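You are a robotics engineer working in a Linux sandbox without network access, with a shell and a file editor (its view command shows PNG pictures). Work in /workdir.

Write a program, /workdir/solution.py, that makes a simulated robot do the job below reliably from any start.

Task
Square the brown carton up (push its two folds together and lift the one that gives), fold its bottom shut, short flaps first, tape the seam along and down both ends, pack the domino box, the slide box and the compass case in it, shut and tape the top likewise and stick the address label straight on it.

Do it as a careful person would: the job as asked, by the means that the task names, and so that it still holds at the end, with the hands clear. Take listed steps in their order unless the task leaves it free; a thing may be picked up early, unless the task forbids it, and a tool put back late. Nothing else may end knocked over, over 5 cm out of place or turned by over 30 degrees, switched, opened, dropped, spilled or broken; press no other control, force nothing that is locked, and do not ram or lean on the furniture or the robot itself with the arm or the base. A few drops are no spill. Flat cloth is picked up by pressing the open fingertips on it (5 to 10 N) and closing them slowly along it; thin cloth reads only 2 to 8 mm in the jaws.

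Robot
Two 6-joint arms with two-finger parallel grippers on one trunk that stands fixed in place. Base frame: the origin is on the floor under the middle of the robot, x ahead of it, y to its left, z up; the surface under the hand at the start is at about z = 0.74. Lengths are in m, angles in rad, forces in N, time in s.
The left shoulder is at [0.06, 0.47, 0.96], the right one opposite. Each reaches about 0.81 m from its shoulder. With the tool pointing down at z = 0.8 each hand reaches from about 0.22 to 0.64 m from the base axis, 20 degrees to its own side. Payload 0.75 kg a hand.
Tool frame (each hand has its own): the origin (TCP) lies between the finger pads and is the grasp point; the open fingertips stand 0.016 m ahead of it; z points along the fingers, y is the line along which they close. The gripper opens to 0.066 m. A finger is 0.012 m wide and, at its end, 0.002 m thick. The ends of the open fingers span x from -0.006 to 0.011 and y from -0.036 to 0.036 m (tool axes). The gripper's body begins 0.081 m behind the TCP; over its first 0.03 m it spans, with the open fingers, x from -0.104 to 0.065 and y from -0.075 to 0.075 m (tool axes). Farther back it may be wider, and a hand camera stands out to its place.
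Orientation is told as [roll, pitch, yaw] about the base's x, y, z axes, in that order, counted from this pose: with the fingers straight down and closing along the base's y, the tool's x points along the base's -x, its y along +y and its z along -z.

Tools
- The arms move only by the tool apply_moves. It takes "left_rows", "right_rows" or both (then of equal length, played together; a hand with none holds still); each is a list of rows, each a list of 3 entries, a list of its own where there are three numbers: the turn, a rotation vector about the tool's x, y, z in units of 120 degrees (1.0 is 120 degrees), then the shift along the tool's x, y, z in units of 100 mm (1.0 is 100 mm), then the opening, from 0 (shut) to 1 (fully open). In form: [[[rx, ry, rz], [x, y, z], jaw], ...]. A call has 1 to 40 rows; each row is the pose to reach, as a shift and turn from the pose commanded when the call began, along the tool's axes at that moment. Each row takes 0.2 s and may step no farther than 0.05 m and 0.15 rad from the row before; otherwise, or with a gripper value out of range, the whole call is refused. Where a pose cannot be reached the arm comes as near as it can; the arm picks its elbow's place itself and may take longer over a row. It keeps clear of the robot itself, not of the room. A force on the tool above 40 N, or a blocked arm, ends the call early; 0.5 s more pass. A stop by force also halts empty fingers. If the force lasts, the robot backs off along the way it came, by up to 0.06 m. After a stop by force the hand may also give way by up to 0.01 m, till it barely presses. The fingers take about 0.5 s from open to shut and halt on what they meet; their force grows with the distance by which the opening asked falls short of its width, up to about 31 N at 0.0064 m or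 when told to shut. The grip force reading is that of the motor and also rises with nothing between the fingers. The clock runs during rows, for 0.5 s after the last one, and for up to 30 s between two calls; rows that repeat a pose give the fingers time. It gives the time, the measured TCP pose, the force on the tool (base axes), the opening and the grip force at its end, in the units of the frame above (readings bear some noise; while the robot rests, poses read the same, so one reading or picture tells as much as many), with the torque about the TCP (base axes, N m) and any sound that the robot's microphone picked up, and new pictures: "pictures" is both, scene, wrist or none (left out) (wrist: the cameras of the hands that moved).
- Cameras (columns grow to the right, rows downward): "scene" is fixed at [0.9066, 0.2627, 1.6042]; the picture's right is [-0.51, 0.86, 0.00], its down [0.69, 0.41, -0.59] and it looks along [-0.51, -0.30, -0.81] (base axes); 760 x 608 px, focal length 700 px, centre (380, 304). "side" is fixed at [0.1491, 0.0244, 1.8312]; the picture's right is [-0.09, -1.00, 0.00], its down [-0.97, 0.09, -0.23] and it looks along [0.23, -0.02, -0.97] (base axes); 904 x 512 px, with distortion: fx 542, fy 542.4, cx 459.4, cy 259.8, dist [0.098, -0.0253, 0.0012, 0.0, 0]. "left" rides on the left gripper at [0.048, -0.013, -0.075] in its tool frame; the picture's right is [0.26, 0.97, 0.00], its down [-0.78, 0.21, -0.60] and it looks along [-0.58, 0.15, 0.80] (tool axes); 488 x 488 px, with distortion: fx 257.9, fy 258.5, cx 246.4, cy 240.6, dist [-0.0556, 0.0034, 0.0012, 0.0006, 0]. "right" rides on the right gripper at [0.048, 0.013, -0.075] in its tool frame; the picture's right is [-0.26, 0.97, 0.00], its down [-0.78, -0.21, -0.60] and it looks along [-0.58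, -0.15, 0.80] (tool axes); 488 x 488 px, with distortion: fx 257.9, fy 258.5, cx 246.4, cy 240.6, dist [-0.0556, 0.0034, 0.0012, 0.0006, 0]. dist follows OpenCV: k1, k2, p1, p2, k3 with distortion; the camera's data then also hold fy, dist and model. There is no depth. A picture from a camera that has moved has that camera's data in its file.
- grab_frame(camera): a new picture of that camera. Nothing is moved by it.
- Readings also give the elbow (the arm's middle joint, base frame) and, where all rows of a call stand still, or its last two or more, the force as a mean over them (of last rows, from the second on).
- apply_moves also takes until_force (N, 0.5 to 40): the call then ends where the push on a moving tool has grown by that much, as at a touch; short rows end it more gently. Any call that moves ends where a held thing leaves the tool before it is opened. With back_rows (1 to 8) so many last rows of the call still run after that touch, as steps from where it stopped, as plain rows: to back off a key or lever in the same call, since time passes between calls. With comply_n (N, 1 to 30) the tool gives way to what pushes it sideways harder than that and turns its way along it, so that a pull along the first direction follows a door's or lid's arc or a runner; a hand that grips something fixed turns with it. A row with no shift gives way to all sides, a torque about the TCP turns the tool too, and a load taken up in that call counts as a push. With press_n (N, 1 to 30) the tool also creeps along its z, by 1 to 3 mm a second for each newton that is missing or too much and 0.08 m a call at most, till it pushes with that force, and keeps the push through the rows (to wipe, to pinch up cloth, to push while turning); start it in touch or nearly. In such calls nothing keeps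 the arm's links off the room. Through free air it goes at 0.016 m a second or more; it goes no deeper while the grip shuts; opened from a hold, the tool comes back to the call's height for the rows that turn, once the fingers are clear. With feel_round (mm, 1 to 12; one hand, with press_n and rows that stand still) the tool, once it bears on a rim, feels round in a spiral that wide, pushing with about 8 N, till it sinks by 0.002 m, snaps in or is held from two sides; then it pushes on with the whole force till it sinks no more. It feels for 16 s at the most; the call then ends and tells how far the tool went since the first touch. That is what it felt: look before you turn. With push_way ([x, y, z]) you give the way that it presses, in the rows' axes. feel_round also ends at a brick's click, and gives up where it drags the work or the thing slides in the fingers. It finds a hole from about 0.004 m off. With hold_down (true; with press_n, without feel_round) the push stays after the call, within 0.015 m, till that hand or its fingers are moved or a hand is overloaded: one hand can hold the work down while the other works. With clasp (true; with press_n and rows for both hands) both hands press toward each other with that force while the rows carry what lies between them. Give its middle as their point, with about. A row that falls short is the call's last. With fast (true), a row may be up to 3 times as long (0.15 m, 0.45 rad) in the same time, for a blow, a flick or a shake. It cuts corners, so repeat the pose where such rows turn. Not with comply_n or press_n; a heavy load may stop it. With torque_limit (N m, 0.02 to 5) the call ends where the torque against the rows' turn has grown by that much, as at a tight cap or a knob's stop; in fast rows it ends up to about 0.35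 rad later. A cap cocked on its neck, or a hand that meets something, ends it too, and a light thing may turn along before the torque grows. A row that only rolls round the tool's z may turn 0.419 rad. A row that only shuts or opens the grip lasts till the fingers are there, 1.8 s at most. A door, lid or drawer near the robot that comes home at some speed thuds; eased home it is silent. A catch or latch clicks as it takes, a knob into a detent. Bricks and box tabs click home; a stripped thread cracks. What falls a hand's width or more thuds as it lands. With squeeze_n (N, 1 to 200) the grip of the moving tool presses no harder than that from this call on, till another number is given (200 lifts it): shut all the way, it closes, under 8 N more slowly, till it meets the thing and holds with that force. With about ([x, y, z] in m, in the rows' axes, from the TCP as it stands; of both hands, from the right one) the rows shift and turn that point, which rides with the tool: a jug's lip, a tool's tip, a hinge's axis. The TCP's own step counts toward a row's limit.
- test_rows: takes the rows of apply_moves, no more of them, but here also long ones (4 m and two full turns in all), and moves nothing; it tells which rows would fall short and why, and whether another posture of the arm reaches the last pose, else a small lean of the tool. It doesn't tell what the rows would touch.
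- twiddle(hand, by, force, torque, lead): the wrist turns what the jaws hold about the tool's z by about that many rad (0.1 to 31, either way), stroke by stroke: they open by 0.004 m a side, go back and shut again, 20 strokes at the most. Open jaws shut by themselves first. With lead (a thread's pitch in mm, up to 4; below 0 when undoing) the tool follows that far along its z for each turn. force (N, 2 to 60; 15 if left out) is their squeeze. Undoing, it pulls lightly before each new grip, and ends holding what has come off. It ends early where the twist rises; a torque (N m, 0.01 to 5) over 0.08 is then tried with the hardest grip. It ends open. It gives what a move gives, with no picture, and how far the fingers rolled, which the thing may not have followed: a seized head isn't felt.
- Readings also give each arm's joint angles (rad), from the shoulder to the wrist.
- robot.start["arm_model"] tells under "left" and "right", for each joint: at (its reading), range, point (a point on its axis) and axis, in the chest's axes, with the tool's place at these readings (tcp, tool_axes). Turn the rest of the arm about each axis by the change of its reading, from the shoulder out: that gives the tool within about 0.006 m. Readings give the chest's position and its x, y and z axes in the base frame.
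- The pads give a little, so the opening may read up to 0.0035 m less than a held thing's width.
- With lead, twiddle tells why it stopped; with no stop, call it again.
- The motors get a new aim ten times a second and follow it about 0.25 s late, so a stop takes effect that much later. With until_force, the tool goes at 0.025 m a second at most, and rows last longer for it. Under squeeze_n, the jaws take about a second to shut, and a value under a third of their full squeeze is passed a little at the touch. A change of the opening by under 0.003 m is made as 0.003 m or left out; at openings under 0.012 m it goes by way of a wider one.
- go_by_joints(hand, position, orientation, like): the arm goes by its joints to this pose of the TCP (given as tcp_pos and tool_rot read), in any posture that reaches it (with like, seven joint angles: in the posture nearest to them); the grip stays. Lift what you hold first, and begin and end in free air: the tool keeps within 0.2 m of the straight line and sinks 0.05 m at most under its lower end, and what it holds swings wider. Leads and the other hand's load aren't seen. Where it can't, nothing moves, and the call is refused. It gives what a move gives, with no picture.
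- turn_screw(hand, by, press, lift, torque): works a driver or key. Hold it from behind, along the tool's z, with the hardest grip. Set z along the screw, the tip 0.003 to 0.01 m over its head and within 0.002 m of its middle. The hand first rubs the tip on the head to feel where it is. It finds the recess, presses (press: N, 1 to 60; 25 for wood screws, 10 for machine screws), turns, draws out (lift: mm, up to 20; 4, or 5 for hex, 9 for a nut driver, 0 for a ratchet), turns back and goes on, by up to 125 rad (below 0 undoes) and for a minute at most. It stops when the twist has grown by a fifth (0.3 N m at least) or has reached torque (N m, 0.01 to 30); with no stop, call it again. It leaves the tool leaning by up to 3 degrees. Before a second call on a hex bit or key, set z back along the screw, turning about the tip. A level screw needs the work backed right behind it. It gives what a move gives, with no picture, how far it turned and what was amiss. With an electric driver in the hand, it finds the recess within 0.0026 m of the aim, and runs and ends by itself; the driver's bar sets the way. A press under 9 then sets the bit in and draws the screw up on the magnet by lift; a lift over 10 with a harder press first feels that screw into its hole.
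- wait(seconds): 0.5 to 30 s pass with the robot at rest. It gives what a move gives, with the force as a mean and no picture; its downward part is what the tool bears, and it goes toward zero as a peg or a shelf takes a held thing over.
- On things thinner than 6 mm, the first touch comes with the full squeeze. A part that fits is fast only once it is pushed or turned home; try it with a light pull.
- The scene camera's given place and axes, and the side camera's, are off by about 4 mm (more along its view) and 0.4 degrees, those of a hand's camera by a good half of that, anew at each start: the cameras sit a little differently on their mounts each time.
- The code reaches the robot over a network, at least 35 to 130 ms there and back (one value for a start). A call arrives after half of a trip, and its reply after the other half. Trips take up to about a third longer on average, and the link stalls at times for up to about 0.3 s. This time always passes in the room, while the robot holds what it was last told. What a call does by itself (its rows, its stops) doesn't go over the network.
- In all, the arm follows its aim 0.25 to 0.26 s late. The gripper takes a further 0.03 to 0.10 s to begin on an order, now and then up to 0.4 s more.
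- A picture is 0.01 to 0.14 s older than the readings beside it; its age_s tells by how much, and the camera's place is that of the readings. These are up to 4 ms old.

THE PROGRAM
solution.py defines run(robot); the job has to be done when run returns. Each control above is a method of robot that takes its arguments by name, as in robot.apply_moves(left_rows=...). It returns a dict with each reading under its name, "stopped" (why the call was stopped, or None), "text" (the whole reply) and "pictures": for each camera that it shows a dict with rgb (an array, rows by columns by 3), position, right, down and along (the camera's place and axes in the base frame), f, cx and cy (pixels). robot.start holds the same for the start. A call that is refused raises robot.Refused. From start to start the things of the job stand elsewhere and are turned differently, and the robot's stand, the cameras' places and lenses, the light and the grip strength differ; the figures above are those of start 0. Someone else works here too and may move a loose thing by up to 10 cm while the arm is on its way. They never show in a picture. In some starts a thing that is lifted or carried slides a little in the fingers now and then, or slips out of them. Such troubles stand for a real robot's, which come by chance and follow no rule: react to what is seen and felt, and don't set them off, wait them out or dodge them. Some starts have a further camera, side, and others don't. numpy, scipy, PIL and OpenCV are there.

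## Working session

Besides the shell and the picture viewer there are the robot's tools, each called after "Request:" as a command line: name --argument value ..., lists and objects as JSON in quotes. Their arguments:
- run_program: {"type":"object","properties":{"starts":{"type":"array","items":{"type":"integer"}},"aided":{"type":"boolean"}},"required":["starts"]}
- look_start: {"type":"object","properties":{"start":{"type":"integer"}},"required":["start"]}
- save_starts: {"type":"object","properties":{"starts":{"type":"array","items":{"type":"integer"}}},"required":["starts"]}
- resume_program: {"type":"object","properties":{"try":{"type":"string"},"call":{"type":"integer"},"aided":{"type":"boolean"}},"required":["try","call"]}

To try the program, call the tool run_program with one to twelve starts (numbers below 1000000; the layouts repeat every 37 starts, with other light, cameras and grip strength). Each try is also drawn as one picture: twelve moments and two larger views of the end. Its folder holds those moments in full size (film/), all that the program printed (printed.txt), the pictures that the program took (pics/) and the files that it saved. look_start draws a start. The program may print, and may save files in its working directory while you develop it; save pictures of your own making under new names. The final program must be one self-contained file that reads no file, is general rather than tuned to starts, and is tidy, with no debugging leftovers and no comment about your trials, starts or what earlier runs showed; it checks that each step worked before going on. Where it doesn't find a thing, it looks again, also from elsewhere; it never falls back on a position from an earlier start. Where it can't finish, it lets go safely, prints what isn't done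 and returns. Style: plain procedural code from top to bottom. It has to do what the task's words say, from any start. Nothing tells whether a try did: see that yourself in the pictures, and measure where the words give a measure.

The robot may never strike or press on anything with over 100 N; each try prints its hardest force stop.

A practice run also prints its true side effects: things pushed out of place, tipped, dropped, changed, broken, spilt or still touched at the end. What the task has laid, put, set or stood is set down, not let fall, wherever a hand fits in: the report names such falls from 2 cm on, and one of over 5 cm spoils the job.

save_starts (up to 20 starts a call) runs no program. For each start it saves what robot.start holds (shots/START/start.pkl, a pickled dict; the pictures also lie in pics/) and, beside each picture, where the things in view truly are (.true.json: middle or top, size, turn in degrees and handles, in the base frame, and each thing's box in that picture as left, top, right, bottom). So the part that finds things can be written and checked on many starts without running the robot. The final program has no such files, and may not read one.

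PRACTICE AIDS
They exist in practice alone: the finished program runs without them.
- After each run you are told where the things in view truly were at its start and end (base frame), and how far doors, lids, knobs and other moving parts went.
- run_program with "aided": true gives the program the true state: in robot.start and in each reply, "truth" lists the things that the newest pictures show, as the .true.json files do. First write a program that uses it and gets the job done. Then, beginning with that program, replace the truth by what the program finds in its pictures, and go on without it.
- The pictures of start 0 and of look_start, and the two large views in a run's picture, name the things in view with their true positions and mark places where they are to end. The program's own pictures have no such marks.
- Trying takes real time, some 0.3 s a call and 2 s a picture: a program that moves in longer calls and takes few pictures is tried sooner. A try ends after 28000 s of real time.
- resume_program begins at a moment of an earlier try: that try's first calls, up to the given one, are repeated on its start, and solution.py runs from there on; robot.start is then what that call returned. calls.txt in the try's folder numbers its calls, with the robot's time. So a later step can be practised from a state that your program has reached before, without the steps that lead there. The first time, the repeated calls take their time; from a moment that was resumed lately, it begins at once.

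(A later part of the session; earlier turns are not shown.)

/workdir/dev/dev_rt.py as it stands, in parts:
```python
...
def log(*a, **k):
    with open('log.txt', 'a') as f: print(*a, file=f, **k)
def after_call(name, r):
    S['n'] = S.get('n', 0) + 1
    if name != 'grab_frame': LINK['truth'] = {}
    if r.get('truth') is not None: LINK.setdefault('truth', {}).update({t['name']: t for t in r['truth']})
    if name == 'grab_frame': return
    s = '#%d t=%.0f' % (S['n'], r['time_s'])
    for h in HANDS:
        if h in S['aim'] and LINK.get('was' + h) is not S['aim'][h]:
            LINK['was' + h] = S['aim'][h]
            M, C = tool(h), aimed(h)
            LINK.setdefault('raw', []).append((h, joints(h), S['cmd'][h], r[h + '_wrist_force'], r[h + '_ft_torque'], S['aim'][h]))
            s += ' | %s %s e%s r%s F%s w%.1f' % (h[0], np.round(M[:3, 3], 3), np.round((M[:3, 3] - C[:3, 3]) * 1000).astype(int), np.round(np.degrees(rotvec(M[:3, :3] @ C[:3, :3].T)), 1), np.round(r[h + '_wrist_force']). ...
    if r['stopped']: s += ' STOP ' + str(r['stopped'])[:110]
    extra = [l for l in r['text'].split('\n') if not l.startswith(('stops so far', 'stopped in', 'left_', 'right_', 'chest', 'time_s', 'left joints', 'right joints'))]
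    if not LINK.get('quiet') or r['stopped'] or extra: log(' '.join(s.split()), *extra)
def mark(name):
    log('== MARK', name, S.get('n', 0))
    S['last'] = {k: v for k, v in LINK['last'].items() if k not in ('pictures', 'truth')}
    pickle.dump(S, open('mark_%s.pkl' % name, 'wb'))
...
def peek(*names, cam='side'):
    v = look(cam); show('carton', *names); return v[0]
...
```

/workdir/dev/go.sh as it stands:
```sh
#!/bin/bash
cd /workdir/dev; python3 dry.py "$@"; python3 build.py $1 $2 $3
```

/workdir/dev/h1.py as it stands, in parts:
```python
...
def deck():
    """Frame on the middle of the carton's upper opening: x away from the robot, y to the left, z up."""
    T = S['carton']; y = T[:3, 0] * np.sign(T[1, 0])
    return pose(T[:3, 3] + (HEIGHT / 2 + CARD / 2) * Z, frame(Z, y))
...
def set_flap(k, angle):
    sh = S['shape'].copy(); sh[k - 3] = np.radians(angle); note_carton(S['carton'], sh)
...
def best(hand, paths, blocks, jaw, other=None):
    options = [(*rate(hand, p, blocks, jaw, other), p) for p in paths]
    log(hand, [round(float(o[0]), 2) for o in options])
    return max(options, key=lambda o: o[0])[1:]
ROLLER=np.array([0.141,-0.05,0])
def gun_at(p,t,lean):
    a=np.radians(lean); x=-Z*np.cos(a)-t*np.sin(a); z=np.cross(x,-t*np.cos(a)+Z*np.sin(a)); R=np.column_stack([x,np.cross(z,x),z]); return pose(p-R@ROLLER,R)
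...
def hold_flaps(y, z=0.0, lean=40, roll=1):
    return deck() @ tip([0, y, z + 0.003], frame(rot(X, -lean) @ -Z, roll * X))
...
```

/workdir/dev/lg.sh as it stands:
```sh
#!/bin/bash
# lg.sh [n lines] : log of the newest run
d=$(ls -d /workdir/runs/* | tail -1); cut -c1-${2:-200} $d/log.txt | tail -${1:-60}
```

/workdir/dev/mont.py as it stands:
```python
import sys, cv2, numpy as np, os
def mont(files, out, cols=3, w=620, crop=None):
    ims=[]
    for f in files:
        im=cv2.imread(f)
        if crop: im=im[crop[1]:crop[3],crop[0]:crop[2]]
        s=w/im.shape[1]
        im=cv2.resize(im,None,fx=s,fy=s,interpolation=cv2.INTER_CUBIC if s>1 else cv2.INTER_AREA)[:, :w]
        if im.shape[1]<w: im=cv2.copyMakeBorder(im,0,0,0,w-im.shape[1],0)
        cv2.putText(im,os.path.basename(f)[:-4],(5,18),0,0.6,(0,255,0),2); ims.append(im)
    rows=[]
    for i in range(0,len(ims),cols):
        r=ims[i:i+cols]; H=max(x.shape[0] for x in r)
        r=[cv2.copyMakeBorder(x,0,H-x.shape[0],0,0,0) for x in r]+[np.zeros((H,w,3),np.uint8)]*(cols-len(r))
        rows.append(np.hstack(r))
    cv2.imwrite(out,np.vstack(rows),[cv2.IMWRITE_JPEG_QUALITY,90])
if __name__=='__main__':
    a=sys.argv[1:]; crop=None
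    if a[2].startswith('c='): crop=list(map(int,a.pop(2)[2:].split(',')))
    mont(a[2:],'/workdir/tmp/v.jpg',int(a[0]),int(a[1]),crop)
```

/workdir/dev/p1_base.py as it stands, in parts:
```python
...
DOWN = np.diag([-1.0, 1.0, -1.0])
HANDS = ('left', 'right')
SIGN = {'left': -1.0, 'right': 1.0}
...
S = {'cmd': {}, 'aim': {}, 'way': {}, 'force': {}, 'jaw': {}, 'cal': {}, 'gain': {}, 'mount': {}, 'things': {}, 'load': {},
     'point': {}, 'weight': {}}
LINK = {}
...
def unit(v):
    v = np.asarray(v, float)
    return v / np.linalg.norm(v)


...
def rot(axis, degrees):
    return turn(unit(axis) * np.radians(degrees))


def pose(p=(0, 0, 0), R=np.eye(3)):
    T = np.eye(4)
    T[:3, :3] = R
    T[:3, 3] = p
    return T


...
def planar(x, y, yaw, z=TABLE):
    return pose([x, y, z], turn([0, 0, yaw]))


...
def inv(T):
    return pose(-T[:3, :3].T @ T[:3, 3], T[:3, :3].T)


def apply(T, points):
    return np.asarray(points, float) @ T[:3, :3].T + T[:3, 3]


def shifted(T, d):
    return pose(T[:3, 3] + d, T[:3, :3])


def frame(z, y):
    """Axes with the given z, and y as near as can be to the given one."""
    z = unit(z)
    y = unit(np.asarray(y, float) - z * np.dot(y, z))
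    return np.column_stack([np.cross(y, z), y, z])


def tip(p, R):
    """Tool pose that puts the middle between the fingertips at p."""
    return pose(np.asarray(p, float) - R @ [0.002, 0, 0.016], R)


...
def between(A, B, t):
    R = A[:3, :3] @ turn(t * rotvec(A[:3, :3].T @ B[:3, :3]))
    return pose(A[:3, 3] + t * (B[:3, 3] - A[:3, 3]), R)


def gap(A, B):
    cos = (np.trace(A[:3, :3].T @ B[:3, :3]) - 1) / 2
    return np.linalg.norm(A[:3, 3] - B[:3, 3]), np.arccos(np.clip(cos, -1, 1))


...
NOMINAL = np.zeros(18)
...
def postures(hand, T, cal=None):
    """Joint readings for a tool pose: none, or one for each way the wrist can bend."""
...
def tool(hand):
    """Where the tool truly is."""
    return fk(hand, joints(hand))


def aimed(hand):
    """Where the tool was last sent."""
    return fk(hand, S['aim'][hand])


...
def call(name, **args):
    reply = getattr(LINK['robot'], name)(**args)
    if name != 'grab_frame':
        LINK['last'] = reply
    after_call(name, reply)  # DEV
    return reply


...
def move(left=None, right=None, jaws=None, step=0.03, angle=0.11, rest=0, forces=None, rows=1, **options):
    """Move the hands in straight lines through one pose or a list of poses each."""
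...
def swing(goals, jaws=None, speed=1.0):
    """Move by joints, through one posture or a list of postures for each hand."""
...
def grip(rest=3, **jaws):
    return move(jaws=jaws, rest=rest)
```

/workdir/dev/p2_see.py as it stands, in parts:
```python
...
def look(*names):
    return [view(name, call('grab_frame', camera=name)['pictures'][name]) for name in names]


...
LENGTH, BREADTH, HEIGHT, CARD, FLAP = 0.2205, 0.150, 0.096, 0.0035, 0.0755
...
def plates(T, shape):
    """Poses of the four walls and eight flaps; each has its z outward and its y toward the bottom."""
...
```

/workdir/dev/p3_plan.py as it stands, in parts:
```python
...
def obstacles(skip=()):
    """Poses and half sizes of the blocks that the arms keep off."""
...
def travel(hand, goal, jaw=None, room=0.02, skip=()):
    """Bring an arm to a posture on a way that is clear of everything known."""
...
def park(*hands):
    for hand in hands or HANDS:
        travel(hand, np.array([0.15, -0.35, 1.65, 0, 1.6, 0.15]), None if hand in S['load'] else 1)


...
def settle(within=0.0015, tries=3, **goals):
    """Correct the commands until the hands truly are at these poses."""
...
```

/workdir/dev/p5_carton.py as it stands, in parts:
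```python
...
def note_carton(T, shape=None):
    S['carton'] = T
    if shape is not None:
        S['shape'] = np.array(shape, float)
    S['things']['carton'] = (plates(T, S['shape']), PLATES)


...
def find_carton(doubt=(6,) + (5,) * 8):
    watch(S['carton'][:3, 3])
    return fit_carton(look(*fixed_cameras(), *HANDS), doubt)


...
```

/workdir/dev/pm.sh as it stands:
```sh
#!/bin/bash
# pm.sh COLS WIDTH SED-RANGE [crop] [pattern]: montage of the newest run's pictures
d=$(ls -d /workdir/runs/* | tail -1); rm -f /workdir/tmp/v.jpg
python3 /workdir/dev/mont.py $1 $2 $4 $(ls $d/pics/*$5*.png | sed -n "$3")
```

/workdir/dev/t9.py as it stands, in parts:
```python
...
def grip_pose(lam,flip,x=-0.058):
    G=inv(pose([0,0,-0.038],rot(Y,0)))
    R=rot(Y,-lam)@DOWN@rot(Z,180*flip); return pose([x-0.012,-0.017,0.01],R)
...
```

Request:
resume_program --try "035_start9" --call 236 --aided true

```text
start 9: the program ran to its end; ended at 658 s after 50 calls; force stops 2, the hardest at 47 N; side effects: none; picture: runs/042_start9/film.png
truly, at the start (base frame, m): brown carton middle [0.45, 0.067, 0.742], turned -90.0 degrees; domino box middle [0.402, 0.382, 0.758], turned 126.0 degrees; brown carton inside top [0.408, 0.067, 0.818], turned -90.0 degrees; slide box middle [0.284, 0.271, 0.758], turned -89.0 degrees; compass case middle [0.492, -0.448, 0.755], turned -164.0 degrees; address label middle [0.526, 0.308, 0.815], turned -90.0 degrees; brown carton back bottom flap middle [0.364, -0.082, 0.751], turned to 0.0 degrees (shut 90.0, open 0.0); label feeder middle [0.561, 0.307, 0.777], turned -90.0 degrees; brown carton back wall middle [0.45, -0.082, 0.751], turned to 178.0 degrees (shut 90.0, open 0.0); brown carton front bottom flap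 middle [0.364, 0.067, 0.742], turned to 0.0 degrees (shut 90.0, open 0.0); brown carton back top flap middle [0.536, -0.082, 0.751], turned to 0.0 degrees (shut 90.0, open 0.0); brown carton left bottom flap middle [0.368, 0.103, 0.748], turned to 0.0 degrees (shut 90.0, open 0.0); blue tape gun middle [0.454, -0.304, 0.769], turned 10.0 degrees; brown carton left wall middle [0.45, 0.103, 0.748], turned to 2.0 degrees (shut 90.0, open 0.0); brown carton front top flap middle [0.536, 0.067, 0.742], turned to 0.0 degrees (shut 90.0, open 0.0); brown carton left top flap middle [0.532, 0.103, 0.748], turned to 0.0 degrees (shut 90.0, open 0.0)
truly, at the end (base frame, m): brown carton middle [0.307, 0.009, 0.864], turned -92.0 degrees; domino box middle [0.402, 0.382, 0.758], turned 126.0 degrees; brown carton inside top [0.384, 0.006, 0.906], turned -92.0 degrees; slide box middle [0.284, 0.271, 0.758], turned -89.0 degrees; compass case middle [0.492, -0.448, 0.755], turned -164.0 degrees; address label middle [0.526, 0.308, 0.815], turned -90.0 degrees; brown carton left wall middle [0.388, 0.118, 0.864], turned to 89.9 degrees (shut 90.0, open 0.0); brown carton right wall middle [0.38, -0.106, 0.864], turned to 89.9 degrees (shut 90.0, open 0.0); brown carton left bottom flap middle [0.387, 0.08, 0.91], turned to 87.1 degrees (shut 90.0, open 0.0); brown carton right bottom flap middle [0.381, -0.068, 0.91], turned to 87.1 degrees (shut 90.0, open 0.0); brown carton right top flap middle [0.38, -0.106, 0.781], turned to -0.0 degrees (shut 90.0, open 0.0); brown carton left top flap middle [0.388, 0.118, 0.781], turned to 0.0 degrees (shut 90.0, open 0.0); brown carton front bottom flap middle [0.337, 0.008, 0.936], turned to 51.5 degrees (shut 90.0, open 0.0);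 brown carton back bottom flap middle [0.431, 0.004, 0.936], turned to 51.7 degrees (shut 90.0, open 0.0); brown carton front top flap middle [0.303, 0.009, 0.778], turned to -5.4 degrees (shut 90.0, open 0.0); brown carton back wall middle [0.461, 0.003, 0.864], turned to 90.1 degrees (shut 90.0, open 0.0)
truly, parts that move: brown carton back bottom flap turns from 90 (shut) to 0 (open) degrees: 0 at the start, 0 to 52.6 on the way, 51.7 at the end; brown carton back wall turns from 90 (shut) to 0 (open) degrees: 178 at the start, 90.1 to 178 on the way, 90.1 at the end; brown carton front bottom flap turns from 90 (shut) to 0 (open) degrees: 0 at the start, 0 to 52.6 on the way, 51.5 at the end; brown carton back top flap turns from 90 (shut) to 0 (open) degrees: 0 at the start, 0 to 19.2 on the way, 12.1 at the end; brown carton left bottom flap turns from 90 (shut) to 0 (open) degrees: 0 at the start, 0 to 87.2 on the way, 87.1 at the end; brown carton left wall turns from 90 (shut) to 0 (open) degrees: 2 at the start, 2 to 89.9 on the way, 89.9 at the end; brown carton front top flap turns from 90 (shut) to 0 (open) degrees: 0 at the start, -18.7 to 0 on the way, -5.4 at the end; brown carton left top flap turns from 90 (shut) to 0 (open) degrees: 0 at the start, 0 to 0 on the way, 0 at the end
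```

```bash
cd /workdir/dev; ./lg.sh 100 190
```

```text
slope 45 push 7
left [0.47, 0.43]
right [0.44, 0.45]
     C [0.278, 0.011, 0.864] yaw -92.0 tilt 90 corner 90 90 bottom 52,87,52,87 top ?,-0,1,0
     C [0.279, 0.012, 0.864] yaw -92.0 tilt 90 corner 90 90 bottom 52,87,52,87 top -1,-0,?,0
[0.0007 0.0016 0.0394]
     C [0.279, 0.011, 0.864] yaw -93.0 tilt 90 corner 90 90 bottom 52,87,52,87 top -1,-0,?,0
     C [0.278, 0.01, 0.864] yaw -92.0 tilt 90 corner 90 90 bottom 52,87,52,87 top -1,-0,?,0
#249 t=609 | l [0.38 0.137 0.915] e[24 2 38] r[-4. -0.7 5.3] F[-1 3 5] w56.0 | r [ 0.369 -0.124 0.914] e[23 -1 40] r[ 4.1 -1.7 -3.9] F[-2 -4 6] w56.0 STOP stopped in row 7 (right hand): the 
     C [0.298, 0.011, 0.864] yaw -92.0 tilt 90 corner 90 90 bottom 52,87,52,87 top -6,-0,?,0
slope 45 push 15
left [0.48, 0.42]
right [0.42, 0.48]
     C [0.298, 0.01, 0.864] yaw -92.0 tilt 90 corner 90 90 bottom 52,87,52,87 top -6,-0,?,0
     C [0.296, 0.01, 0.865] yaw -92.0 tilt 90 corner 90 90 bottom 52,87,52,87 top -6,-0,?,0
[0.0012 0.0009 0.0408]
     C [0.295, 0.01, 0.865] yaw -92.0 tilt 90 corner 90 90 bottom 52,87,52,87 top -6,-0,?,0
     C [0.296, 0.01, 0.866] yaw -92.0 tilt 90 corner 90 90 bottom 52,87,52,87 top -6,-0,?,0
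#266 t=631 | l [0.375 0.135 0.916] e[19 1 40] r[-3.5 -1.8 3. ] F[-2 2 4] w56.0 | r [ 0.364 -0.127 0.909] e[19 -4 35] r[ 3. -1.6 -2.8] F[-2 -3 5] w56.0 STOP stopped in row 7 (right hand): the
     C [0.307, 0.01, 0.864] yaw -92.0 tilt 90 corner 90 90 bottom 52,87,52,87 top -5,-0,?,0
slope 70 push 10
left [0.47, 0.43]
right [0.39, 0.47]
     C [0.307, 0.01, 0.864] yaw -92.0 tilt 90 corner 90 90 bottom 52,87,52,87 top -5,-0,?,0
     C [0.307, 0.01, 0.864] yaw -92.0 tilt 90 corner 90 90 bottom 52,87,52,87 top -5,-0,?,0
[-0.0007  0.0009  0.0399]
     C [0.307, 0.009, 0.864] yaw -92.0 tilt 90 corner 90 90 bottom 52,87,52,87 top -5,-0,?,0
     C [0.307, 0.009, 0.864] yaw -92.0 tilt 90 corner 90 90 bottom 52,87,52,87 top -5,-0,?,0
     C [0.307, 0.009, 0.864] yaw -92.0 tilt 90 corner 90 90 bottom 52,87,52,87 top -5,-0,?,0
```

```bash
cd /workdir/dev; cat > x22.py <<'EOF'
def vee(n, u, edge, alpha, roll, slack=0.004):
    a = np.radians(alpha); y = n * np.cos(a) - u * np.sin(a)
    contact = edge - (0.066 * np.sin(a) - slack) * u
    return tip(contact - 0.033 * y, frame(-n * np.sin(a) - u * np.cos(a), roll * y))
def experiment(robot):
    LINK['quiet'] = True
    note_carton(planar(0.351, 0.007, np.radians(-92.3), 0.8635), np.radians([90, 53, 88, 53, 88, 0, 0, 0, 0]))
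    S['things'].pop('unknown', None)
    T = S['carton']; P = plates(np.eye(4), S['shape']); walls = sorted((1, 3), key=lambda k: -(T @ P[k])[1, 3])
    n = {h: (T @ P[w])[:3, 2] for h, w in zip(HANDS, walls)}
    park('right')
    for alpha, push in ((55, 7), (35, 7)):
        log('alpha', alpha, 'push', push)
        H = {}
        for h, w in zip(HANDS, walls):
            edge = T[:3, 3] + 0.114 * n[h] + 0.052 * Z
            q, p = best(h, [[shifted(vee(n[h], Z, edge, alpha, r), d * n[h]) for d in (0.06, 0.02, 0)] for r in (1, -1)], obstacles(['carton']), 1)
            travel(h, q[0], 1, 0.01); H[h] = p[2]
        move(*(H[h] for h in HANDS), step=0.006); move(forces={h: -push * n[h] for h in HANDS}, rows=4); peek(cam='scene')
        move(*(shifted(H[h], 0.03 * Z) for h in HANDS), step=0.006); peek(); log(tool('left')[:3, 3] - H['left'][:3, 3])
        for _ in range(2): call('wait', seconds=4); peek()
        move(*(shifted(H[h], 0.004 * Z) for h in HANDS), step=0.006); move(forces={h: 0 * Z for h in HANDS}, rows=4)
        move(*(shifted(H[h], 0.05 * n[h] + 0.005 * Z) for h in HANDS), step=0.01); peek()
EOF
./go.sh x22.py 035 loose
```

```text
dry ok, t=51
resume 035_start9 call 236
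```

Request:
resume_program --try "035_start9" --call 236 --aided true

```text
start 9: the program ran to its end; ended at 636 s after 31 calls; force stops 0; side effects: none; picture: runs/043_start9/film.png
truly, at the start (base frame, m): brown carton middle [0.45, 0.067, 0.742], turned -90.0 degrees; domino box middle [0.402, 0.382, 0.758], turned 126.0 degrees; brown carton inside top [0.408, 0.067, 0.818], turned -90.0 degrees; slide box middle [0.284, 0.271, 0.758], turned -89.0 degrees; compass case middle [0.492, -0.448, 0.755], turned -164.0 degrees; address label middle [0.526, 0.308, 0.815], turned -90.0 degrees; brown carton back bottom flap middle [0.364, -0.082, 0.751], turned to 0.0 degrees (shut 90.0, open 0.0); label feeder middle [0.561, 0.307, 0.777], turned -90.0 degrees; brown carton back wall middle [0.45, -0.082, 0.751], turned to 178.0 degrees (shut 90.0, open 0.0); brown carton front bottom flap middle [0.364, 0.067, 0.742], turned to 0.0 degrees (shut 90.0, open 0.0); brown carton back top flap middle [0.536, -0.082, 0.751], turned to 0.0 degrees (shut 90.0, open 0.0); brown carton left bottom flap middle [0.368, 0.103, 0.748], turned to 0.0 degrees (shut 90.0, open 0.0); blue tape gun middle [0.454, -0.304, 0.769], turned 10.0 degrees; brown carton left wall middle [0.45, 0.103, 0.748], turned to 2.0 degrees (shut 90.0, open 0.0); brown carton front top flap middle [0.536, 0.067, 0.742], turned to 0.0 degrees (shut 90.0, open 0.0); brown carton left top flap middle [0.532, 0.103, 0.748], turned to 0.0 degrees (shut 90.0, open 0.0)
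truly, at the end (base frame, m): brown carton middle [0.284, 0.031, 0.864], turned -90.0 degrees; domino box middle [0.402, 0.382, 0.758], turned 126.0 degrees; brown carton inside top [0.361, 0.031, 0.906], turned -90.0 degrees; slide box middle [0.284, 0.271, 0.758], turned -89.0 degrees; compass case middle [0.492, -0.448, 0.755], turned -164.0 degrees; address label middle [0.526, 0.308, 0.815], turned -90.0 degrees; brown carton left bottom flap middle [0.359, 0.101, 0.909], turned to 88.7 degrees (shut 90.0, open 0.0); brown carton left wall middle [0.361, 0.139, 0.864], turned to 87.4 degrees (shut 90.0, open 0.0); brown carton right wall middle [0.36, -0.084, 0.864], turned to 87.4 degrees (shut 90.0, open 0.0); brown carton right bottom flap middle [0.362, -0.046, 0.909], turned to 88.5 degrees (shut 90.0, open 0.0); brown carton front bottom flap middle [0.313, 0.031, 0.937], turned to 49.3 degrees (shut 90.0, open 0.0); brown carton left top flap middle [0.361, 0.139, 0.782], turned to -0.0 degrees (shut 90.0, open 0.0); brown carton back bottom flap middle [0.412, 0.024, 0.94], turned to 42.5 degrees (shut 90.0, open 0.0); brown carton right top flap middle [0.36, -0.084, 0.782], turned to 0.0 degrees (shut 90.0, open 0.0); brown carton back wall middle [0.437, 0.024, 0.864], turned to 92.6 degrees (shut 90.0, open 0.0); brown carton front top flap middle [0.285, 0.031, 0.778], turned to 1.5 degrees (shut 90.0, open 0.0)
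truly, parts that move: brown carton back bottom flap turns from 90 (shut) to 0 (open) degrees: 0 at the start, 0 to 52.6 on the way, 42.5 at the end; brown carton back wall turns from 90 (shut) to 0 (open) degrees: 178 at the start, 90.1 to 178 on the way, 92.6 at the end; brown carton front bottom flap turns from 90 (shut) to 0 (open) degrees: 0 at the start, 0 to 52.6 on the way, 49.3 at the end; brown carton back top flap turns from 90 (shut) to 0 (open) degrees: 0 at the start, 0 to 7.8 on the way, 7.7 at the end; brown carton left bottom flap turns from 90 (shut) to 0 (open) degrees: 0 at the start, 0 to 88.8 on the way, 88.7 at the end; brown carton left wall turns from 90 (shut) to 0 (open) degrees: 2 at the start, 2 to 89.9 on the way, 87.4 at the end; brown carton front top flap turns from 90 (shut) to 0 (open) degrees: 0 at the start, -1.6 to 4.3 on the way, 1.5 at the end; brown carton left top flap turns from 90 (shut) to 0 (open) degrees: 0 at the start, 0 to 0 on the way, -0 at the end
```

```bash
cd /workdir/dev; ./lg.sh 100 190; ./pm.sh 2 700 '1,2p' c=300,190,600,420 scene
```

```text
alpha 55 push 7
left [0.46, 0.4]
right [0.43, 0.45]
     C [0.289, 0.013, 0.864] yaw -93.0 tilt 90 corner 90 90 bottom 51,87,51,87 top ?,-0,1,0
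     C [0.302, 0.012, 0.865] yaw -93.0 tilt 78 corner 90 90 bottom 51,87,39,87 top -1,-0,?,0
[0.011  0.0085 0.029 ]
     C [0.303, 0.012, 0.867] yaw -93.0 tilt 78 corner 90 90 bottom 51,87,39,87 top -1,-0,?,0
     C [0.304, 0.012, 0.868] yaw -93.0 tilt 78 corner 90 90 bottom 51,87,39,87 top -1,-0,?,0
     C [0.29, 0.012, 0.864] yaw -87.0 tilt 90 corner 90 90 bottom 46,86,43,87 top ?,-0,1,0
alpha 35 push 7
left [0.47, 0.26]
right [0.25, 0.47]
     C [0.305, 0.03, 0.866] yaw -88.0 tilt 90 corner 87 87 bottom 51,89,43,89 top ?,-0,8,0
     C [0.3, 0.031, 0.894] yaw -90.0 tilt 90 corner 87 87 bottom 52,89,42,89 top -1,-0,?,0
[0.0185 0.0214 0.0187]
     C [0.301, 0.031, 0.896] yaw -90.0 tilt 90 corner 87 87 bottom 52,89,42,89 top -1,-0,?,0
     C [0.301, 0.031, 0.897] yaw -90.0 tilt 89 corner 87 87 bottom 52,89,42,89 top -1,-0,?,0
     C [0.284, 0.031, 0.864] yaw -90.0 tilt 90 corner 87 87 bottom 49,88,42,89 top 2,0,?,-0
```

View /workdir/tmp/v.jpg

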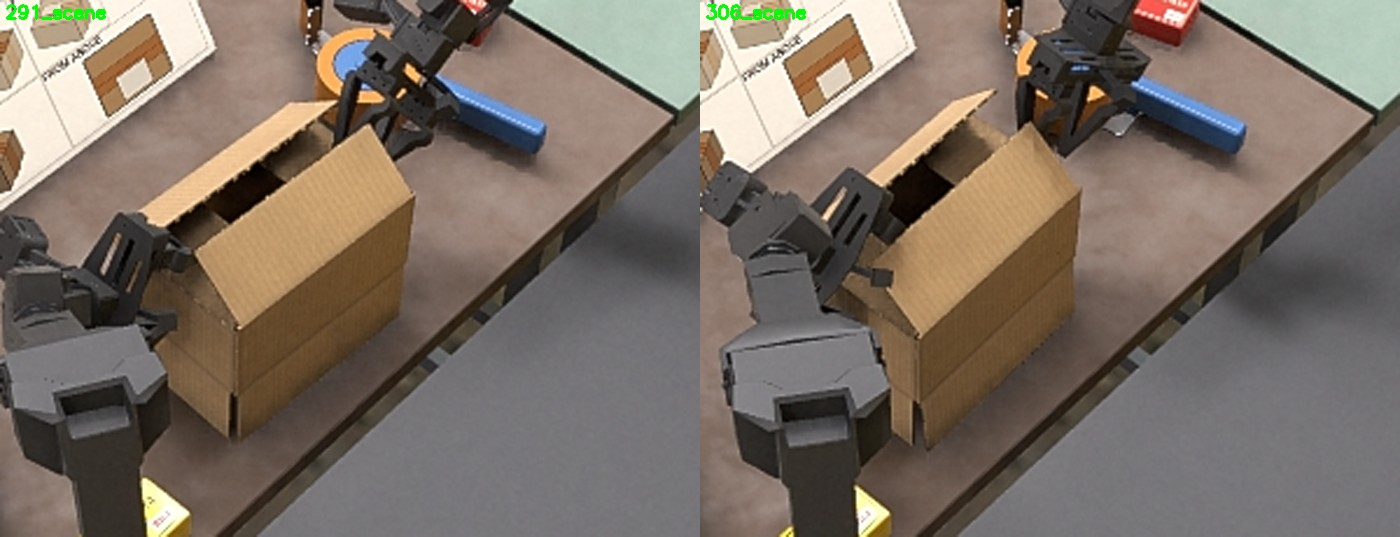

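```bash
cd /workdir/dev; cat >> h1.py <<'EOF'
def on_corner(T, sx, sy, roll, lean, z=0.012, back=0.0):
    """open jaws round an upright edge of the carton; T has its z up"""
    out = unit([sx, sy, 0]); R = frame(-out * np.sin(np.radians(lean)) - Z * np.cos(np.radians(lean)), roll * np.cross(Z, out))
    return T @ tip(np.array([sx * (LENGTH / 2 + CARD), sy * (BREADTH / 2 + CARD), z]) + (back - 0.033 + 0.006 * np.cos(np.radians(lean))) * out, R)
def turn_carton(goal, push=6, lift=0.0):
    """goal: deck frame"""
    start = deck() @ pose([0, 0, -0.05], rot(Z, 90)); goal = goal @ pose([0, 0, -0.05], rot(Z, 90))
    way = [between(start, goal, t) for t in np.linspace(0, 1, int(gap(start, goal)[1] / 0.2) + 3)]
    P = {}
    for h in HANDS:
        c = (-SIGN[h], SIGN[h])
        q, P[h] = best(h, [[on_corner(start, *c, r, l, back=0.05)] + [on_corner(T, *c, r, l) for T in way] + [on_corner(goal, *c, r, l, back=0.05)] for r in (1, -1) for l in (40, 50, 60)], obstacles(['carton']), 1)
        travel(h, q[0], 1, 0.01)
    move(*(P[h][1] for h in HANDS), step=0.008)
    for k, T in enumerate(way):
        f = T[:3, :3] @ unit([LENGTH, -BREADTH, 0]) * push
        move(*(P[h][k + 1] for h in HANDS), forces={h: SIGN[h] * f for h in HANDS}, step=0.012, angle=0.06, rows=4)
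        if LINK.get('film'): peek()
    if lift:
        move(*(shifted(P[h][-2], lift * Z) for h in HANDS), step=0.005); peek(); call('wait', seconds=4); peek(); move(*(P[h][-2] for h in HANDS), step=0.005)
    move(forces={h: 0 * Z for h in HANDS}, rows=4)
    move(*(P[h][-1] for h in HANDS), step=0.012)
    note_carton(goal @ inv(start) @ S['carton'])
EOF
cat > x21.py <<'EOF'
def experiment(robot):
    LINK['quiet'] = True
    note_carton(planar(0.351, 0.007, np.radians(-92.3), 0.8635), np.radians([90, 53, 88, 53, 88, 0, 0, 0, 0]))
    S['things'].pop('unknown', None)
    gun=planar(0.450,-0.3025,np.radians(10),0.769); S['things']['gun'] = ([gun], [np.array([0.155, 0.063, 0.03])])
    park('right'); LINK['film'] = 1
    turn_carton(planar(0.375, -0.035, np.radians(157 - 90), deck()[2, 3]), lift=0.02)
    peek(); find_carton(); move(jaws={'left': 1}); mark('turned')
EOF
./go.sh x21.py 035 loose
```

```text
dry ok, t=50
resume 035_start9 call 236
```

Request:
resume_program --try "035_start9" --call 236 --aided true

```text
start 9: the program ran to its end; ended at 635 s after 37 calls; force stops 0; side effects: none; picture: runs/044_start9/film.png
truly, at the start (base frame, m): brown carton middle [0.45, 0.067, 0.742], turned -90.0 degrees; domino box middle [0.402, 0.382, 0.758], turned 126.0 degrees; brown carton inside top [0.408, 0.067, 0.818], turned -90.0 degrees; slide box middle [0.284, 0.271, 0.758], turned -89.0 degrees; compass case middle [0.492, -0.448, 0.755], turned -164.0 degrees; address label middle [0.526, 0.308, 0.815], turned -90.0 degrees; brown carton back bottom flap middle [0.364, -0.082, 0.751], turned to 0.0 degrees (shut 90.0, open 0.0); label feeder middle [0.561, 0.307, 0.777], turned -90.0 degrees; brown carton back wall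 middle [0.45, -0.082, 0.751], turned to 178.0 degrees (shut 90.0, open 0.0); brown carton front bottom flap middle [0.364, 0.067, 0.742], turned to 0.0 degrees (shut 90.0, open 0.0); brown carton back top flap middle [0.536, -0.082, 0.751], turned to 0.0 degrees (shut 90.0, open 0.0); brown carton left bottom flap middle [0.368, 0.103, 0.748], turned to 0.0 degrees (shut 90.0, open 0.0); blue tape gun middle [0.454, -0.304, 0.769], turned 10.0 degrees; brown carton left wall middle [0.45, 0.103, 0.748], turned to 2.0 degrees (shut 90.0, open 0.0); brown carton front top flap middle [0.536, 0.067, 0.742], turned to 0.0 degrees (shut 90.0, open 0.0); brown carton left top flap middle [0.532, 0.103, 0.748], turned to 0.0 degrees (shut 90.0, open 0.0)
truly, at the end (base frame, m): brown carton middle [0.345, -0.106, 0.864], turned -22.0 degrees; domino box middle [0.402, 0.382, 0.758], turned 126.0 degrees; brown carton inside top [0.373, -0.034, 0.906], turned -22.0 degrees; slide box middle [0.284, 0.271, 0.758], turned -89.0 degrees; compass case middle [0.492, -0.448, 0.755], turned -164.0 degrees; address label middle [0.526, 0.308, 0.815], turned -90.0 degrees; brown carton front bottom flap middle [0.356, -0.078, 0.936], turned to 51.1 degrees (shut 90.0, open 0.0); brown carton back bottom flap middle [0.397, 0.007, 0.936], turned to 51.9 degrees (shut 90.0, open 0.0); brown carton left bottom flap middle [0.307, -0.01, 0.909], turned to 88.7 degrees (shut 90.0, open 0.0); brown carton back wall middle [0.408, 0.034, 0.864], turned to 92.6 degrees (shut 90.0, open 0.0); brown carton left wall middle [0.273, 0.006, 0.864], turned to 87.4 degrees (shut 90.0, open 0.0); brown carton right bottom flap middle [0.445, -0.062, 0.909], turned to 88.8 degrees (shut 90.0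, open 0.0); brown carton front top flap middle [0.345, -0.106, 0.778], turned to -0.6 degrees (shut 90.0, open 0.0); brown carton back top flap middle [0.408, 0.034, 0.778], turned to -0.0 degrees (shut 90.0, open 0.0); brown carton left top flap middle [0.273, 0.006, 0.782], turned to 0.0 degrees (shut 90.0, open 0.0); blue tape gun middle [0.454, -0.304, 0.769], turned 10.0 degrees
truly, parts that move: brown carton back bottom flap turns from 90 (shut) to 0 (open) degrees: 0 at the start, 0 to 52.6 on the way, 51.9 at the end; brown carton back wall turns from 90 (shut) to 0 (open) degrees: 178 at the start, 90.1 to 178 on the way, 92.6 at the end; brown carton front bottom flap turns from 90 (shut) to 0 (open) degrees: 0 at the start, 0 to 52.6 on the way, 51.1 at the end; brown carton back top flap turns from 90 (shut) to 0 (open) degrees: 0 at the start, 0 to 1 on the way, -0 at the end; brown carton left bottom flap turns from 90 (shut) to 0 (open) degrees: 0 at the start, 0 to 88.7 on the way, 88.7 at the end; brown carton left wall turns from 90 (shut) to 0 (open) degrees: 2 at the start, 2 to 89.9 on the way, 87.4 at the end; brown carton front top flap turns from 90 (shut) to 0 (open) degrees: 0 at the start, -1.6 to 0 on the way, -0.6 at the end; brown carton left top flap turns from 90 (shut) to 0 (open) degrees: 0 at the start, 0 to 0 on the way, 0 at the end
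```

```bash
cd /workdir/dev; ./lg.sh 100 190; ./pm.sh 4 390 '1p;4p;8p;11p' c=280,110,660,330 side
```

```text
left [0.07, 0.12, 0.24, 0.12, 0.14, 0.23]
right [-inf, -inf, -inf, -inf, -inf, 0.28]
     C [0.278, 0.01, 0.864] yaw -92.0 tilt 90 corner 89 89 bottom 51,88,52,87 top ?,-0,1,0
     C [0.281, -0.006, 0.866] yaw -83.0 tilt 91 corner 89 89 bottom 51,88,52,88 top ?,-0,0,0
     C [0.284, -0.022, 0.865] yaw -74.0 tilt 90 corner 88 88 bottom 51,88,52,88 top ?,-0,-0,0
     C [0.292, -0.039, 0.865] yaw -66.0 tilt 90 corner 88 88 bottom 51,88,52,88 top ?,-0,-0,0
     C [0.299, -0.054, 0.864] yaw -57.0 tilt 90 corner 88 88 bottom 51,88,52,88 top ?,-0,-0,0
     C [0.31, -0.069, 0.864] yaw -48.0 tilt 90 corner 88 88 bottom 51,88,52,88 top ?,-0,-0,0
     C [0.321, -0.082, 0.864] yaw -39.0 tilt 89 corner 87 87 bottom 51,89,52,89 top ?,-0,-0,0
     C [0.333, -0.095, 0.865] yaw -30.0 tilt 90 corner 87 87 bottom 51,89,52,89 top ?,-0,-0,0
     C [0.347, -0.106, 0.864] yaw -22.0 tilt 89 corner 87 87 bottom 51,89,52,89 top ?,-0,-0,0
     C [0.345, -0.106, 0.883] yaw -22.0 tilt 89 corner 87 87 bottom 51,89,52,89 top ?,-0,-0,0
     C [0.347, -0.106, 0.884] yaw -22.0 tilt 89 corner 87 87 bottom 51,89,52,89 top ?,-0,-0,0
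     C [0.345, -0.106, 0.864] yaw -22.0 tilt 90 corner 87 87 bottom 51,89,52,89 top ?,-0,?,0
  FIT [ 0.373 -0.035  0.864] yaw -22.1 shape [88 53 92 51 87 -2  0  0  0] match 0.89 edges 125/151 191/224 137/190 71/123
      err mean [-3.3  1.  -0.5] max dev [0.8 0.9 1.7]
     C [0.345, -0.106, 0.864] yaw -22.0 tilt 90 corner 87 87 bottom 51,89,52,89 top -1,?,-0,0
== MARK turned 273
```

View /workdir/tmp/v.jpg

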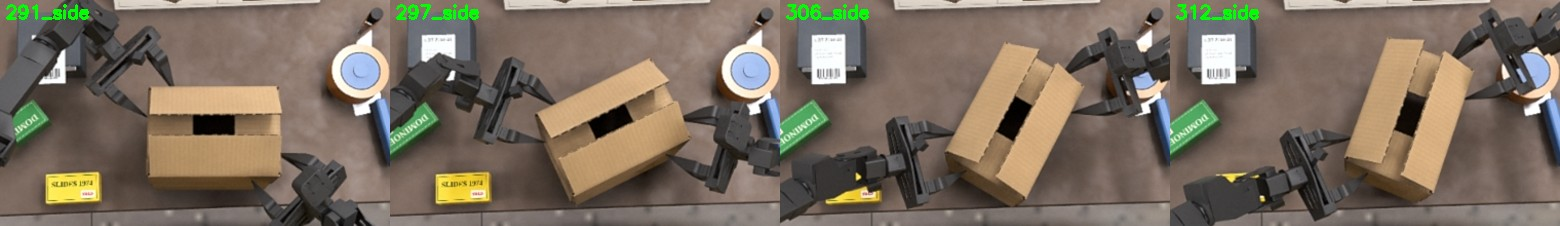

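```bash
cd /workdir/dev; cat >> h1.py <<'EOF'
def true_grip():
    t = LINK['truth']['blue tape gun']; off = np.array([-0.004, 0.0015, 0]); T = tool('right')
    c, h = apply(inv(T), t['centre'] + off), apply(inv(T), t['handles'][0] + off)
    v = c - h; lam = np.arctan2(v[2], v[0]); x = np.array([np.cos(lam), 0, np.sin(lam)])
    G = inv(pose(c, np.column_stack([x, -Y, np.cross(x, -Y)])))
    log('     grip: lambda %.1f' % np.degrees(lam), 'tcp in gun', np.round(G[:3, 3] * 1000, 1), 'dy', round(v[1] * 1000, 1))
    return G
EOF
cat > x23.py <<'EOF'
def experiment(robot):
    LINK['quiet'] = True
    q, path = best('left', [[hold_flaps(0.07, z, roll=r) for z in (0.065, 0.03, 0)] for r in (1, -1)], obstacles(['carton']), 1)
    park('right'); travel('left', q[0], 1, 0.008); move(left=path[1:], step=0.008); move(forces={'left': -14 * Z}, rows=3); peek()
    set_flap(4, 90); set_flap(6, 90)
    gun=planar(0.450,-0.3025,np.radians(10),0.769); G=pose([-0.058,-0.017,-0.005],rot(Y,-30)@DOWN@rot(Z,180))
    q, path = best('right', [[shifted(gun@G,0.09*Z), gun@G, shifted(gun@G,0.25*Z)]], obstacles(['gun']), 0.8); log(np.degrees(q))
    travel('right', q[0], 0.8); move(right=gun@G,step=0.015); settle(right=gun@G); grip(right=0,rest=6); look('right', 'scene')
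    S['point']['right']=apply(inv(G),ROLLER); S['weight']['right']=(apply(inv(G),[0.02,0,0]),3.4)
    move(right=shifted(aimed('right'),0.1*Z),step=0.01); move(right=shifted(aimed('right'),0.1*Z)); look('scene', 'side', 'right')
    if 'truth' in LINK: G = true_grip()
    else: G = pose([-0.058,-0.017,-0.005],rot(Y,-50)@DOWN@rot(Z,180))
    S['G'] = G; del S['things']['gun']
    S['point']['right']=apply(inv(G),ROLLER); S['weight']['right']=(apply(inv(G),[0.02,0,0]),3.4)
    D = deck(); t = D[:3, 1]
    def at(s, z, L): return gun_at(apply(D, [0, s, z]), t, L) @ G
    q, path = best('right', [[at(-0.16, 0.03, 0), at(-0.15, -0.05, 0), at(-0.11, 0, 10), at(-0.1, 0, 40), at(0, 0, 45), at(0.12, 0, 55), at(0.12, -0.05, 55)]], obstacles(['carton']), 0.3); log(np.degrees(q).round())
    swing({'right': q[0]}, speed=0.6); look('side', 'scene')
    if 'truth' in LINK: true_grip()
    move(jaws={'right': 0}); mark('gun')
EOF
sed -i "s/^    if name != 'grab_frame': LINK\['truth'\] = {}/    if name != 'grab_frame': LINK.pop('truth', None)/" dev_rt.py
./go.sh x23.py 044 turned v | grep -v '^#'
```

```text
left [0.45, 0.45]
right [-inf]
line 9, in <module>
    try: experiment(r); print('dry ok, t=%.0f'%r.t)
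         ~~~~~~~~~~^^^
  File "x23.py", line 7, in experiment
    q, path = best('right', [[shifted(gun@G,0.09*Z), gun@G, shifted(gun@G,0.25*Z)]], obstacles(['gun']), 0.8); log(np.degrees(q))
                                                                                                                   ~~~~~~~~~~^^^
TypeError: loop of ufunc does not support argument 0 of type NoneType which has no callable degrees method

resume 044_start9 call 273
```

```bash
cd /workdir/dev; cat > t11.py <<'EOF'
exec(open('/workdir/dev/off.py').read())
S['cal']={h:NOMINAL for h in HANDS}
for g in ((0.45,-0.30,10),(0.43,-0.36,11),(0.5,-0.15,10),(0.45,-0.17,29),(0.48,-0.33,15),(0.47,-0.18,-8)):
  gun=planar(g[0],g[1],np.radians(g[2]),0.769); print(g)
  for lam in (0,15,30):
    print('  ',lam,*[np.degrees(postures('right',gun@pose([-0.058,-0.017,dz],rot(X,side)@rot(Y,-lam)@DOWN@rot(Z,180)))[0][2:]).round() for side in (0,) for dz in (0,0.2)])
exec(open('t9.py').read().split("S['cal']")[1].split('\n',1)[1].split('G33=')[0])
G=grip_pose(50,1); t=rot(Z,157)@X
for top in (0.915,0.843):
  for s,z,L in ((-0.15,-0.05,0),(-0.11,0,40),(0,0,45),(0.12,0,55),(0.125,-0.05,55),(0.125,-0.05,35)):
    print(np.degrees(postures('right',gun_at(np.array([0.375,-0.035,top])+s*t+z*Z,t,L)@G)).round().tolist())
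EOF
python3 t11.py
```

```text
(0.45, -0.3, 10)
   0 [ 117.    0.   38. -167.] [ 103.    0.   73. -167.]
   15 [ 129.  -14.   17. -152.] [ 115.   -5.   56. -163.]
   30 [ 138. -129.   11.  -34.] [ 126.  -15.   38. -153.]
(0.43, -0.36, 11)
   0 [ 126.    0.   33. -176.] [ 112.    0.   72. -176.]
   15 [ 137.   -6.   11. -170.] [ 123.   -1.   55. -175.]
   30 [ 147. -169.   14.   -6.] [ 134.   -4.   37. -172.]
(0.5, -0.15, 10)
   0 [  85.    0.   54. -153.] [  70.    0.   84. -153.]
   15 [  98.  -14.   34. -139.] [  85.   -8.   64. -147.]
   30 [109. -54.  20. -98.] [  99.  -22.   47. -134.]
(0.45, -0.17, 29)
   0 [ 100.    0.   46. -173.] [  86.    0.   78. -173.]
   15 [ 113.   -5.   24. -167.] [ 100.   -3.   58. -170.]
   30 [124. -92.   5. -80.] [ 114.   -8.   37. -165.]
(0.48, -0.33, 15)
   0 [ 113.    0.   40. -179.] [  99.    0.   74. -179.]
   15 [ 125.   -1.   18. -177.] [ 111.   -1.   56. -178.]
   30 [ 135. -172.    7.   -7.] [ 124.   -2.   36. -177.]
(0.47, -0.18, -8)
   0 [  96.    0.   48. -133.] [  82.    0.   79. -133.]
   15 [ 105.  -21.   35. -112.] [  92.  -13.   66. -124.]
   30 [112. -55.  31. -76.] [ 101.  -30.   56. -108.]
[[29.0, 28.0, 57.0, 26.0, 65.0, -43.0], [29.0, 28.0, 57.0, -154.0, -65.0, 137.0]]
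[[64.0, 6.0, 92.0, -43.0, 42.0, 3.0], [64.0, 6.0, 92.0, 137.0, -42.0, -177.0]]
[[83.0, 9.0, 91.0, -57.0, 57.0, 22.0], [83.0, 9.0, 91.0, 123.0, -57.0, -158.0]]
[[103.0, 25.0, 76.0, -66.0, 77.0, 30.0], [103.0, 25.0, 76.0, 114.0, -77.0, -150.0]]
[[103.0, 28.0, 80.0, -67.0, 74.0, 37.0], [103.0, 28.0, 80.0, 113.0, -74.0, -143.0]]
[[93.0, 15.0, 86.0, -51.0, 61.0, 31.0], [93.0, 15.0, 86.0, 129.0, -61.0, -149.0]]
[[29.0, 28.0, 70.0, 30.0, 53.0, -50.0], [29.0, 28.0, 70.0, -150.0, -53.0, 130.0]]
[[64.0, 9.0, 102.0, -55.0, 34.0, 19.0], [64.0, 9.0, 102.0, 125.0, -34.0, -161.0]]
[[83.0, 13.0, 100.0, -65.0, 51.0, 36.0], [83.0, 13.0, 100.0, 115.0, -51.0, -144.0]]
[[103.0, 29.0, 83.0, -69.0, 72.0, 41.0], [103.0, 29.0, 83.0, 111.0, -72.0, -139.0]]
[[103.0, 34.0, 85.0, -71.0, 70.0, 48.0], [103.0, 34.0, 85.0, 109.0, -70.0, -132.0]]
[[93.0, 18.0, 94.0, -58.0, 53.0, 43.0], [93.0, 18.0, 94.0, 122.0, -53.0, -137.0]]
```

```bash
cd /workdir/dev; sed -i 's/rot(Y,-30)@DOWN@rot(Z,180))/DOWN@rot(Z,180))/; s/\[-0.058,-0.017,-0.005\],DOWN/[-0.058,-0.017,-0.008],DOWN/; s/move(right=shifted(aimed(.right.),0.1\*Z),step=0.01); move(right=shifted(aimed(.right.),0.1\*Z));/move(right=[shifted(gun@G,0.2*np.sin(a)*Z+0.2*(1-np.cos(a))*gun[:3,0]) for a in np.radians([15,30,45,55])],step=0.012); move(right=shifted(aimed("right"),0.1*Z));/' x23.py; ./go.sh x23.py 044 turned v | grep -v '^#'
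```

```text
left [0.45, 0.45]
right [0.04]
[[  22.3275   14.0434  113.9789    1.046    51.7643 -167.2571]
 [  22.3985   26.5426  116.6165    1.1632   36.6277 -167.3479]
 [  22.2018    1.9631   96.8322    0.9699   80.9915 -167.2008]]
right [-inf]
at(-0.16, 0.03, 0), at(-0.15, -0.05, 0), at(-0.11, 0, 10), at(-0.1, 0, 40), at(0, 0, 45), at(0.12, 0, 55), at(0.12, -0.05, 55)]], obstacles(['carton']), 0.3); log(np.degrees(q).round())
                                                                                                                                                                                                 ~~~~~~~~~~^^^
TypeError: loop of ufunc does not support argument 0 of type NoneType which has no callable degrees method

resume 044_start9 call 273
```

Request:
resume_program --try "044_start9" --call 273 --aided true

```text
start 9: the program ran to its end; ended at 662 s after 15 calls; force stops 0; side effects: lot carton back bottom is still touched; lot carton front bottom is still touched; lot gun is still touched; picture: runs/045_start9/film.png
truly, at the start (base frame, m): brown carton middle [0.45, 0.067, 0.742], turned -90.0 degrees; domino box middle [0.402, 0.382, 0.758], turned 126.0 degrees; brown carton inside top [0.408, 0.067, 0.818], turned -90.0 degrees; slide box middle [0.284, 0.271, 0.758], turned -89.0 degrees; compass case middle [0.492, -0.448, 0.755], turned -164.0 degrees; address label middle [0.526, 0.308, 0.815], turned -90.0 degrees; brown carton back bottom flap middle [0.364, -0.082, 0.751], turned to 0.0 degrees (shut 90.0, open 0.0); label feeder middle [0.561, 0.307, 0.777], turned -90.0 degrees; brown carton back wall middle [0.45, -0.082, 0.751], turned to 178.0 degrees (shut 90.0, open 0.0); brown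 carton front bottom flap middle [0.364, 0.067, 0.742], turned to 0.0 degrees (shut 90.0, open 0.0); brown carton back top flap middle [0.536, -0.082, 0.751], turned to 0.0 degrees (shut 90.0, open 0.0); brown carton left bottom flap middle [0.368, 0.103, 0.748], turned to 0.0 degrees (shut 90.0, open 0.0); blue tape gun middle [0.454, -0.304, 0.769], turned 10.0 degrees; brown carton left wall middle [0.45, 0.103, 0.748], turned to 2.0 degrees (shut 90.0, open 0.0); brown carton front top flap middle [0.536, 0.067, 0.742], turned to 0.0 degrees (shut 90.0, open 0.0); brown carton left top flap middle [0.532, 0.103, 0.748], turned to 0.0 degrees (shut 90.0, open 0.0)
truly, at the end (base frame, m): brown carton middle [0.346, -0.104, 0.864], turned -22.0 degrees; domino box middle [0.402, 0.382, 0.758], turned 126.0 degrees; brown carton inside top [0.374, -0.033, 0.906], turned -22.0 degrees; slide box middle [0.284, 0.271, 0.758], turned -89.0 degrees; compass case middle [0.492, -0.448, 0.755], turned -164.0 degrees; address label middle [0.526, 0.308, 0.815], turned -90.0 degrees; brown carton left bottom flap middle [0.308, -0.008, 0.908], turned to 90.0 degrees (shut 90.0, open 0.0); brown carton left wall middle [0.273, 0.008, 0.864], turned to 87.5 degrees (shut 90.0, open 0.0); brown carton front bottom flap middle [0.36, -0.069, 0.912], turned to 90.3 degrees (shut 90.0, open 0.0); blue tape gun middle [0.532, -0.286, 0.988], turned 10.0 degrees; brown carton back bottom flap middle [0.394, 0.001, 0.912], turned to 90.3 degrees (shut 90.0, open 0.0); brown carton back wall middle [0.408, 0.036, 0.864], turned to 92.5 degrees (shut 90.0, open 0.0); brown carton right bottom flap middle [0.446, -0.06, 0.908], turned to 90.0 degrees (shut 90.0, open 0.0); brown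 carton left top flap middle [0.273, 0.008, 0.781], turned to 0.0 degrees (shut 90.0, open 0.0); brown carton front top flap middle [0.345, -0.105, 0.778], turned to -1.9 degrees (shut 90.0, open 0.0); brown carton back top flap middle [0.408, 0.035, 0.778], turned to 1.4 degrees (shut 90.0, open 0.0)
truly, parts that move: brown carton back bottom flap turns from 90 (shut) to 0 (open) degrees: 0 at the start, 0 to 90.3 on the way, 90.3 at the end; brown carton back wall turns from 90 (shut) to 0 (open) degrees: 178 at the start, 90.1 to 178 on the way, 92.5 at the end; brown carton front bottom flap turns from 90 (shut) to 0 (open) degrees: 0 at the start, 0 to 90.3 on the way, 90.3 at the end; brown carton back top flap turns from 90 (shut) to 0 (open) degrees: 0 at the start, -0.2 to 1.4 on the way, 1.4 at the end; brown carton left bottom flap turns from 90 (shut) to 0 (open) degrees: 0 at the start, 0 to 90 on the way, 90 at the end; brown carton left wall turns from 90 (shut) to 0 (open) degrees: 2 at the start, 2 to 89.9 on the way, 87.5 at the end; brown carton front top flap turns from 90 (shut) to 0 (open) degrees: 0 at the start, -1.9 to 0 on the way, -1.9 at the end; brown carton left top flap turns from 90 (shut) to 0 (open) degrees: 0 at the start, 0 to 0 on the way, 0 at the end

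    ~~~~~~~~~~^^^^^^^
  File "solution.py", line 1246, in experiment
    q, path = best('right', [[at(-0.16, 0.03, 0), at(-0.15, -0.05, 0), at(-0.11, 0, 10), at(-0.1, 0, 40), at(0, 0, 45), at(0.12, 0, 55), at(0.12, -0.05, 55)]], obstacles(['carton']), 0.3); log(np.degrees(q).round())
                                                                                                                                                                                                 ~~~~~~~~~~^^^
TypeError: loop of ufunc does not support argument 0 of type NoneType which has no callable degrees method
```

```bash
cd /workdir/dev; ./lg.sh 100 190; ./pm.sh 3 520 '2,4p;6,8p'
```

```text
left [0.45, 0.45]
     C [0.345, -0.105, 0.864] yaw -22.0 tilt 90 corner 87 87 bottom 90,90,90,90 top -2,?,1,0
right [0.04]
[[  22.3275   14.0434  113.9789    1.046    51.7643 -167.2571]
 [  22.3985   26.5426  116.6165    1.1632   36.6277 -167.3479]
 [  22.2018    1.9631   96.8322    0.9699   80.9915 -167.2008]]
     grip: lambda 46.0 tcp in gun [-60.6 -20.2 -14.7] dy -17.1
right [-inf]
AttributeError: 'NoneType' object has no attribute 'degrees'

The above exception was the direct cause of the following exception:

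Traceback (most recent call last):
  File "solution.py", line 1261, in run
    experiment(robot)
    ~~~~~~~~~~^^^^^^^
  File "solution.py", line 1246, in experiment
    q, path = best('right', [[at(-0.16, 0.03, 0), at(-0.15, -0.05, 0), at(-0.11, 0, 10), at(-0.1, 0, 40), at(0, 0, 45), at(0.12, 0, 55), at(0.12, -0.05, 55)]], obstacles(['carton']), 0.3); l
                                                                                                                                                                                              
TypeError: loop of ufunc does not support argument 0 of type NoneType which has no callable degrees method
```

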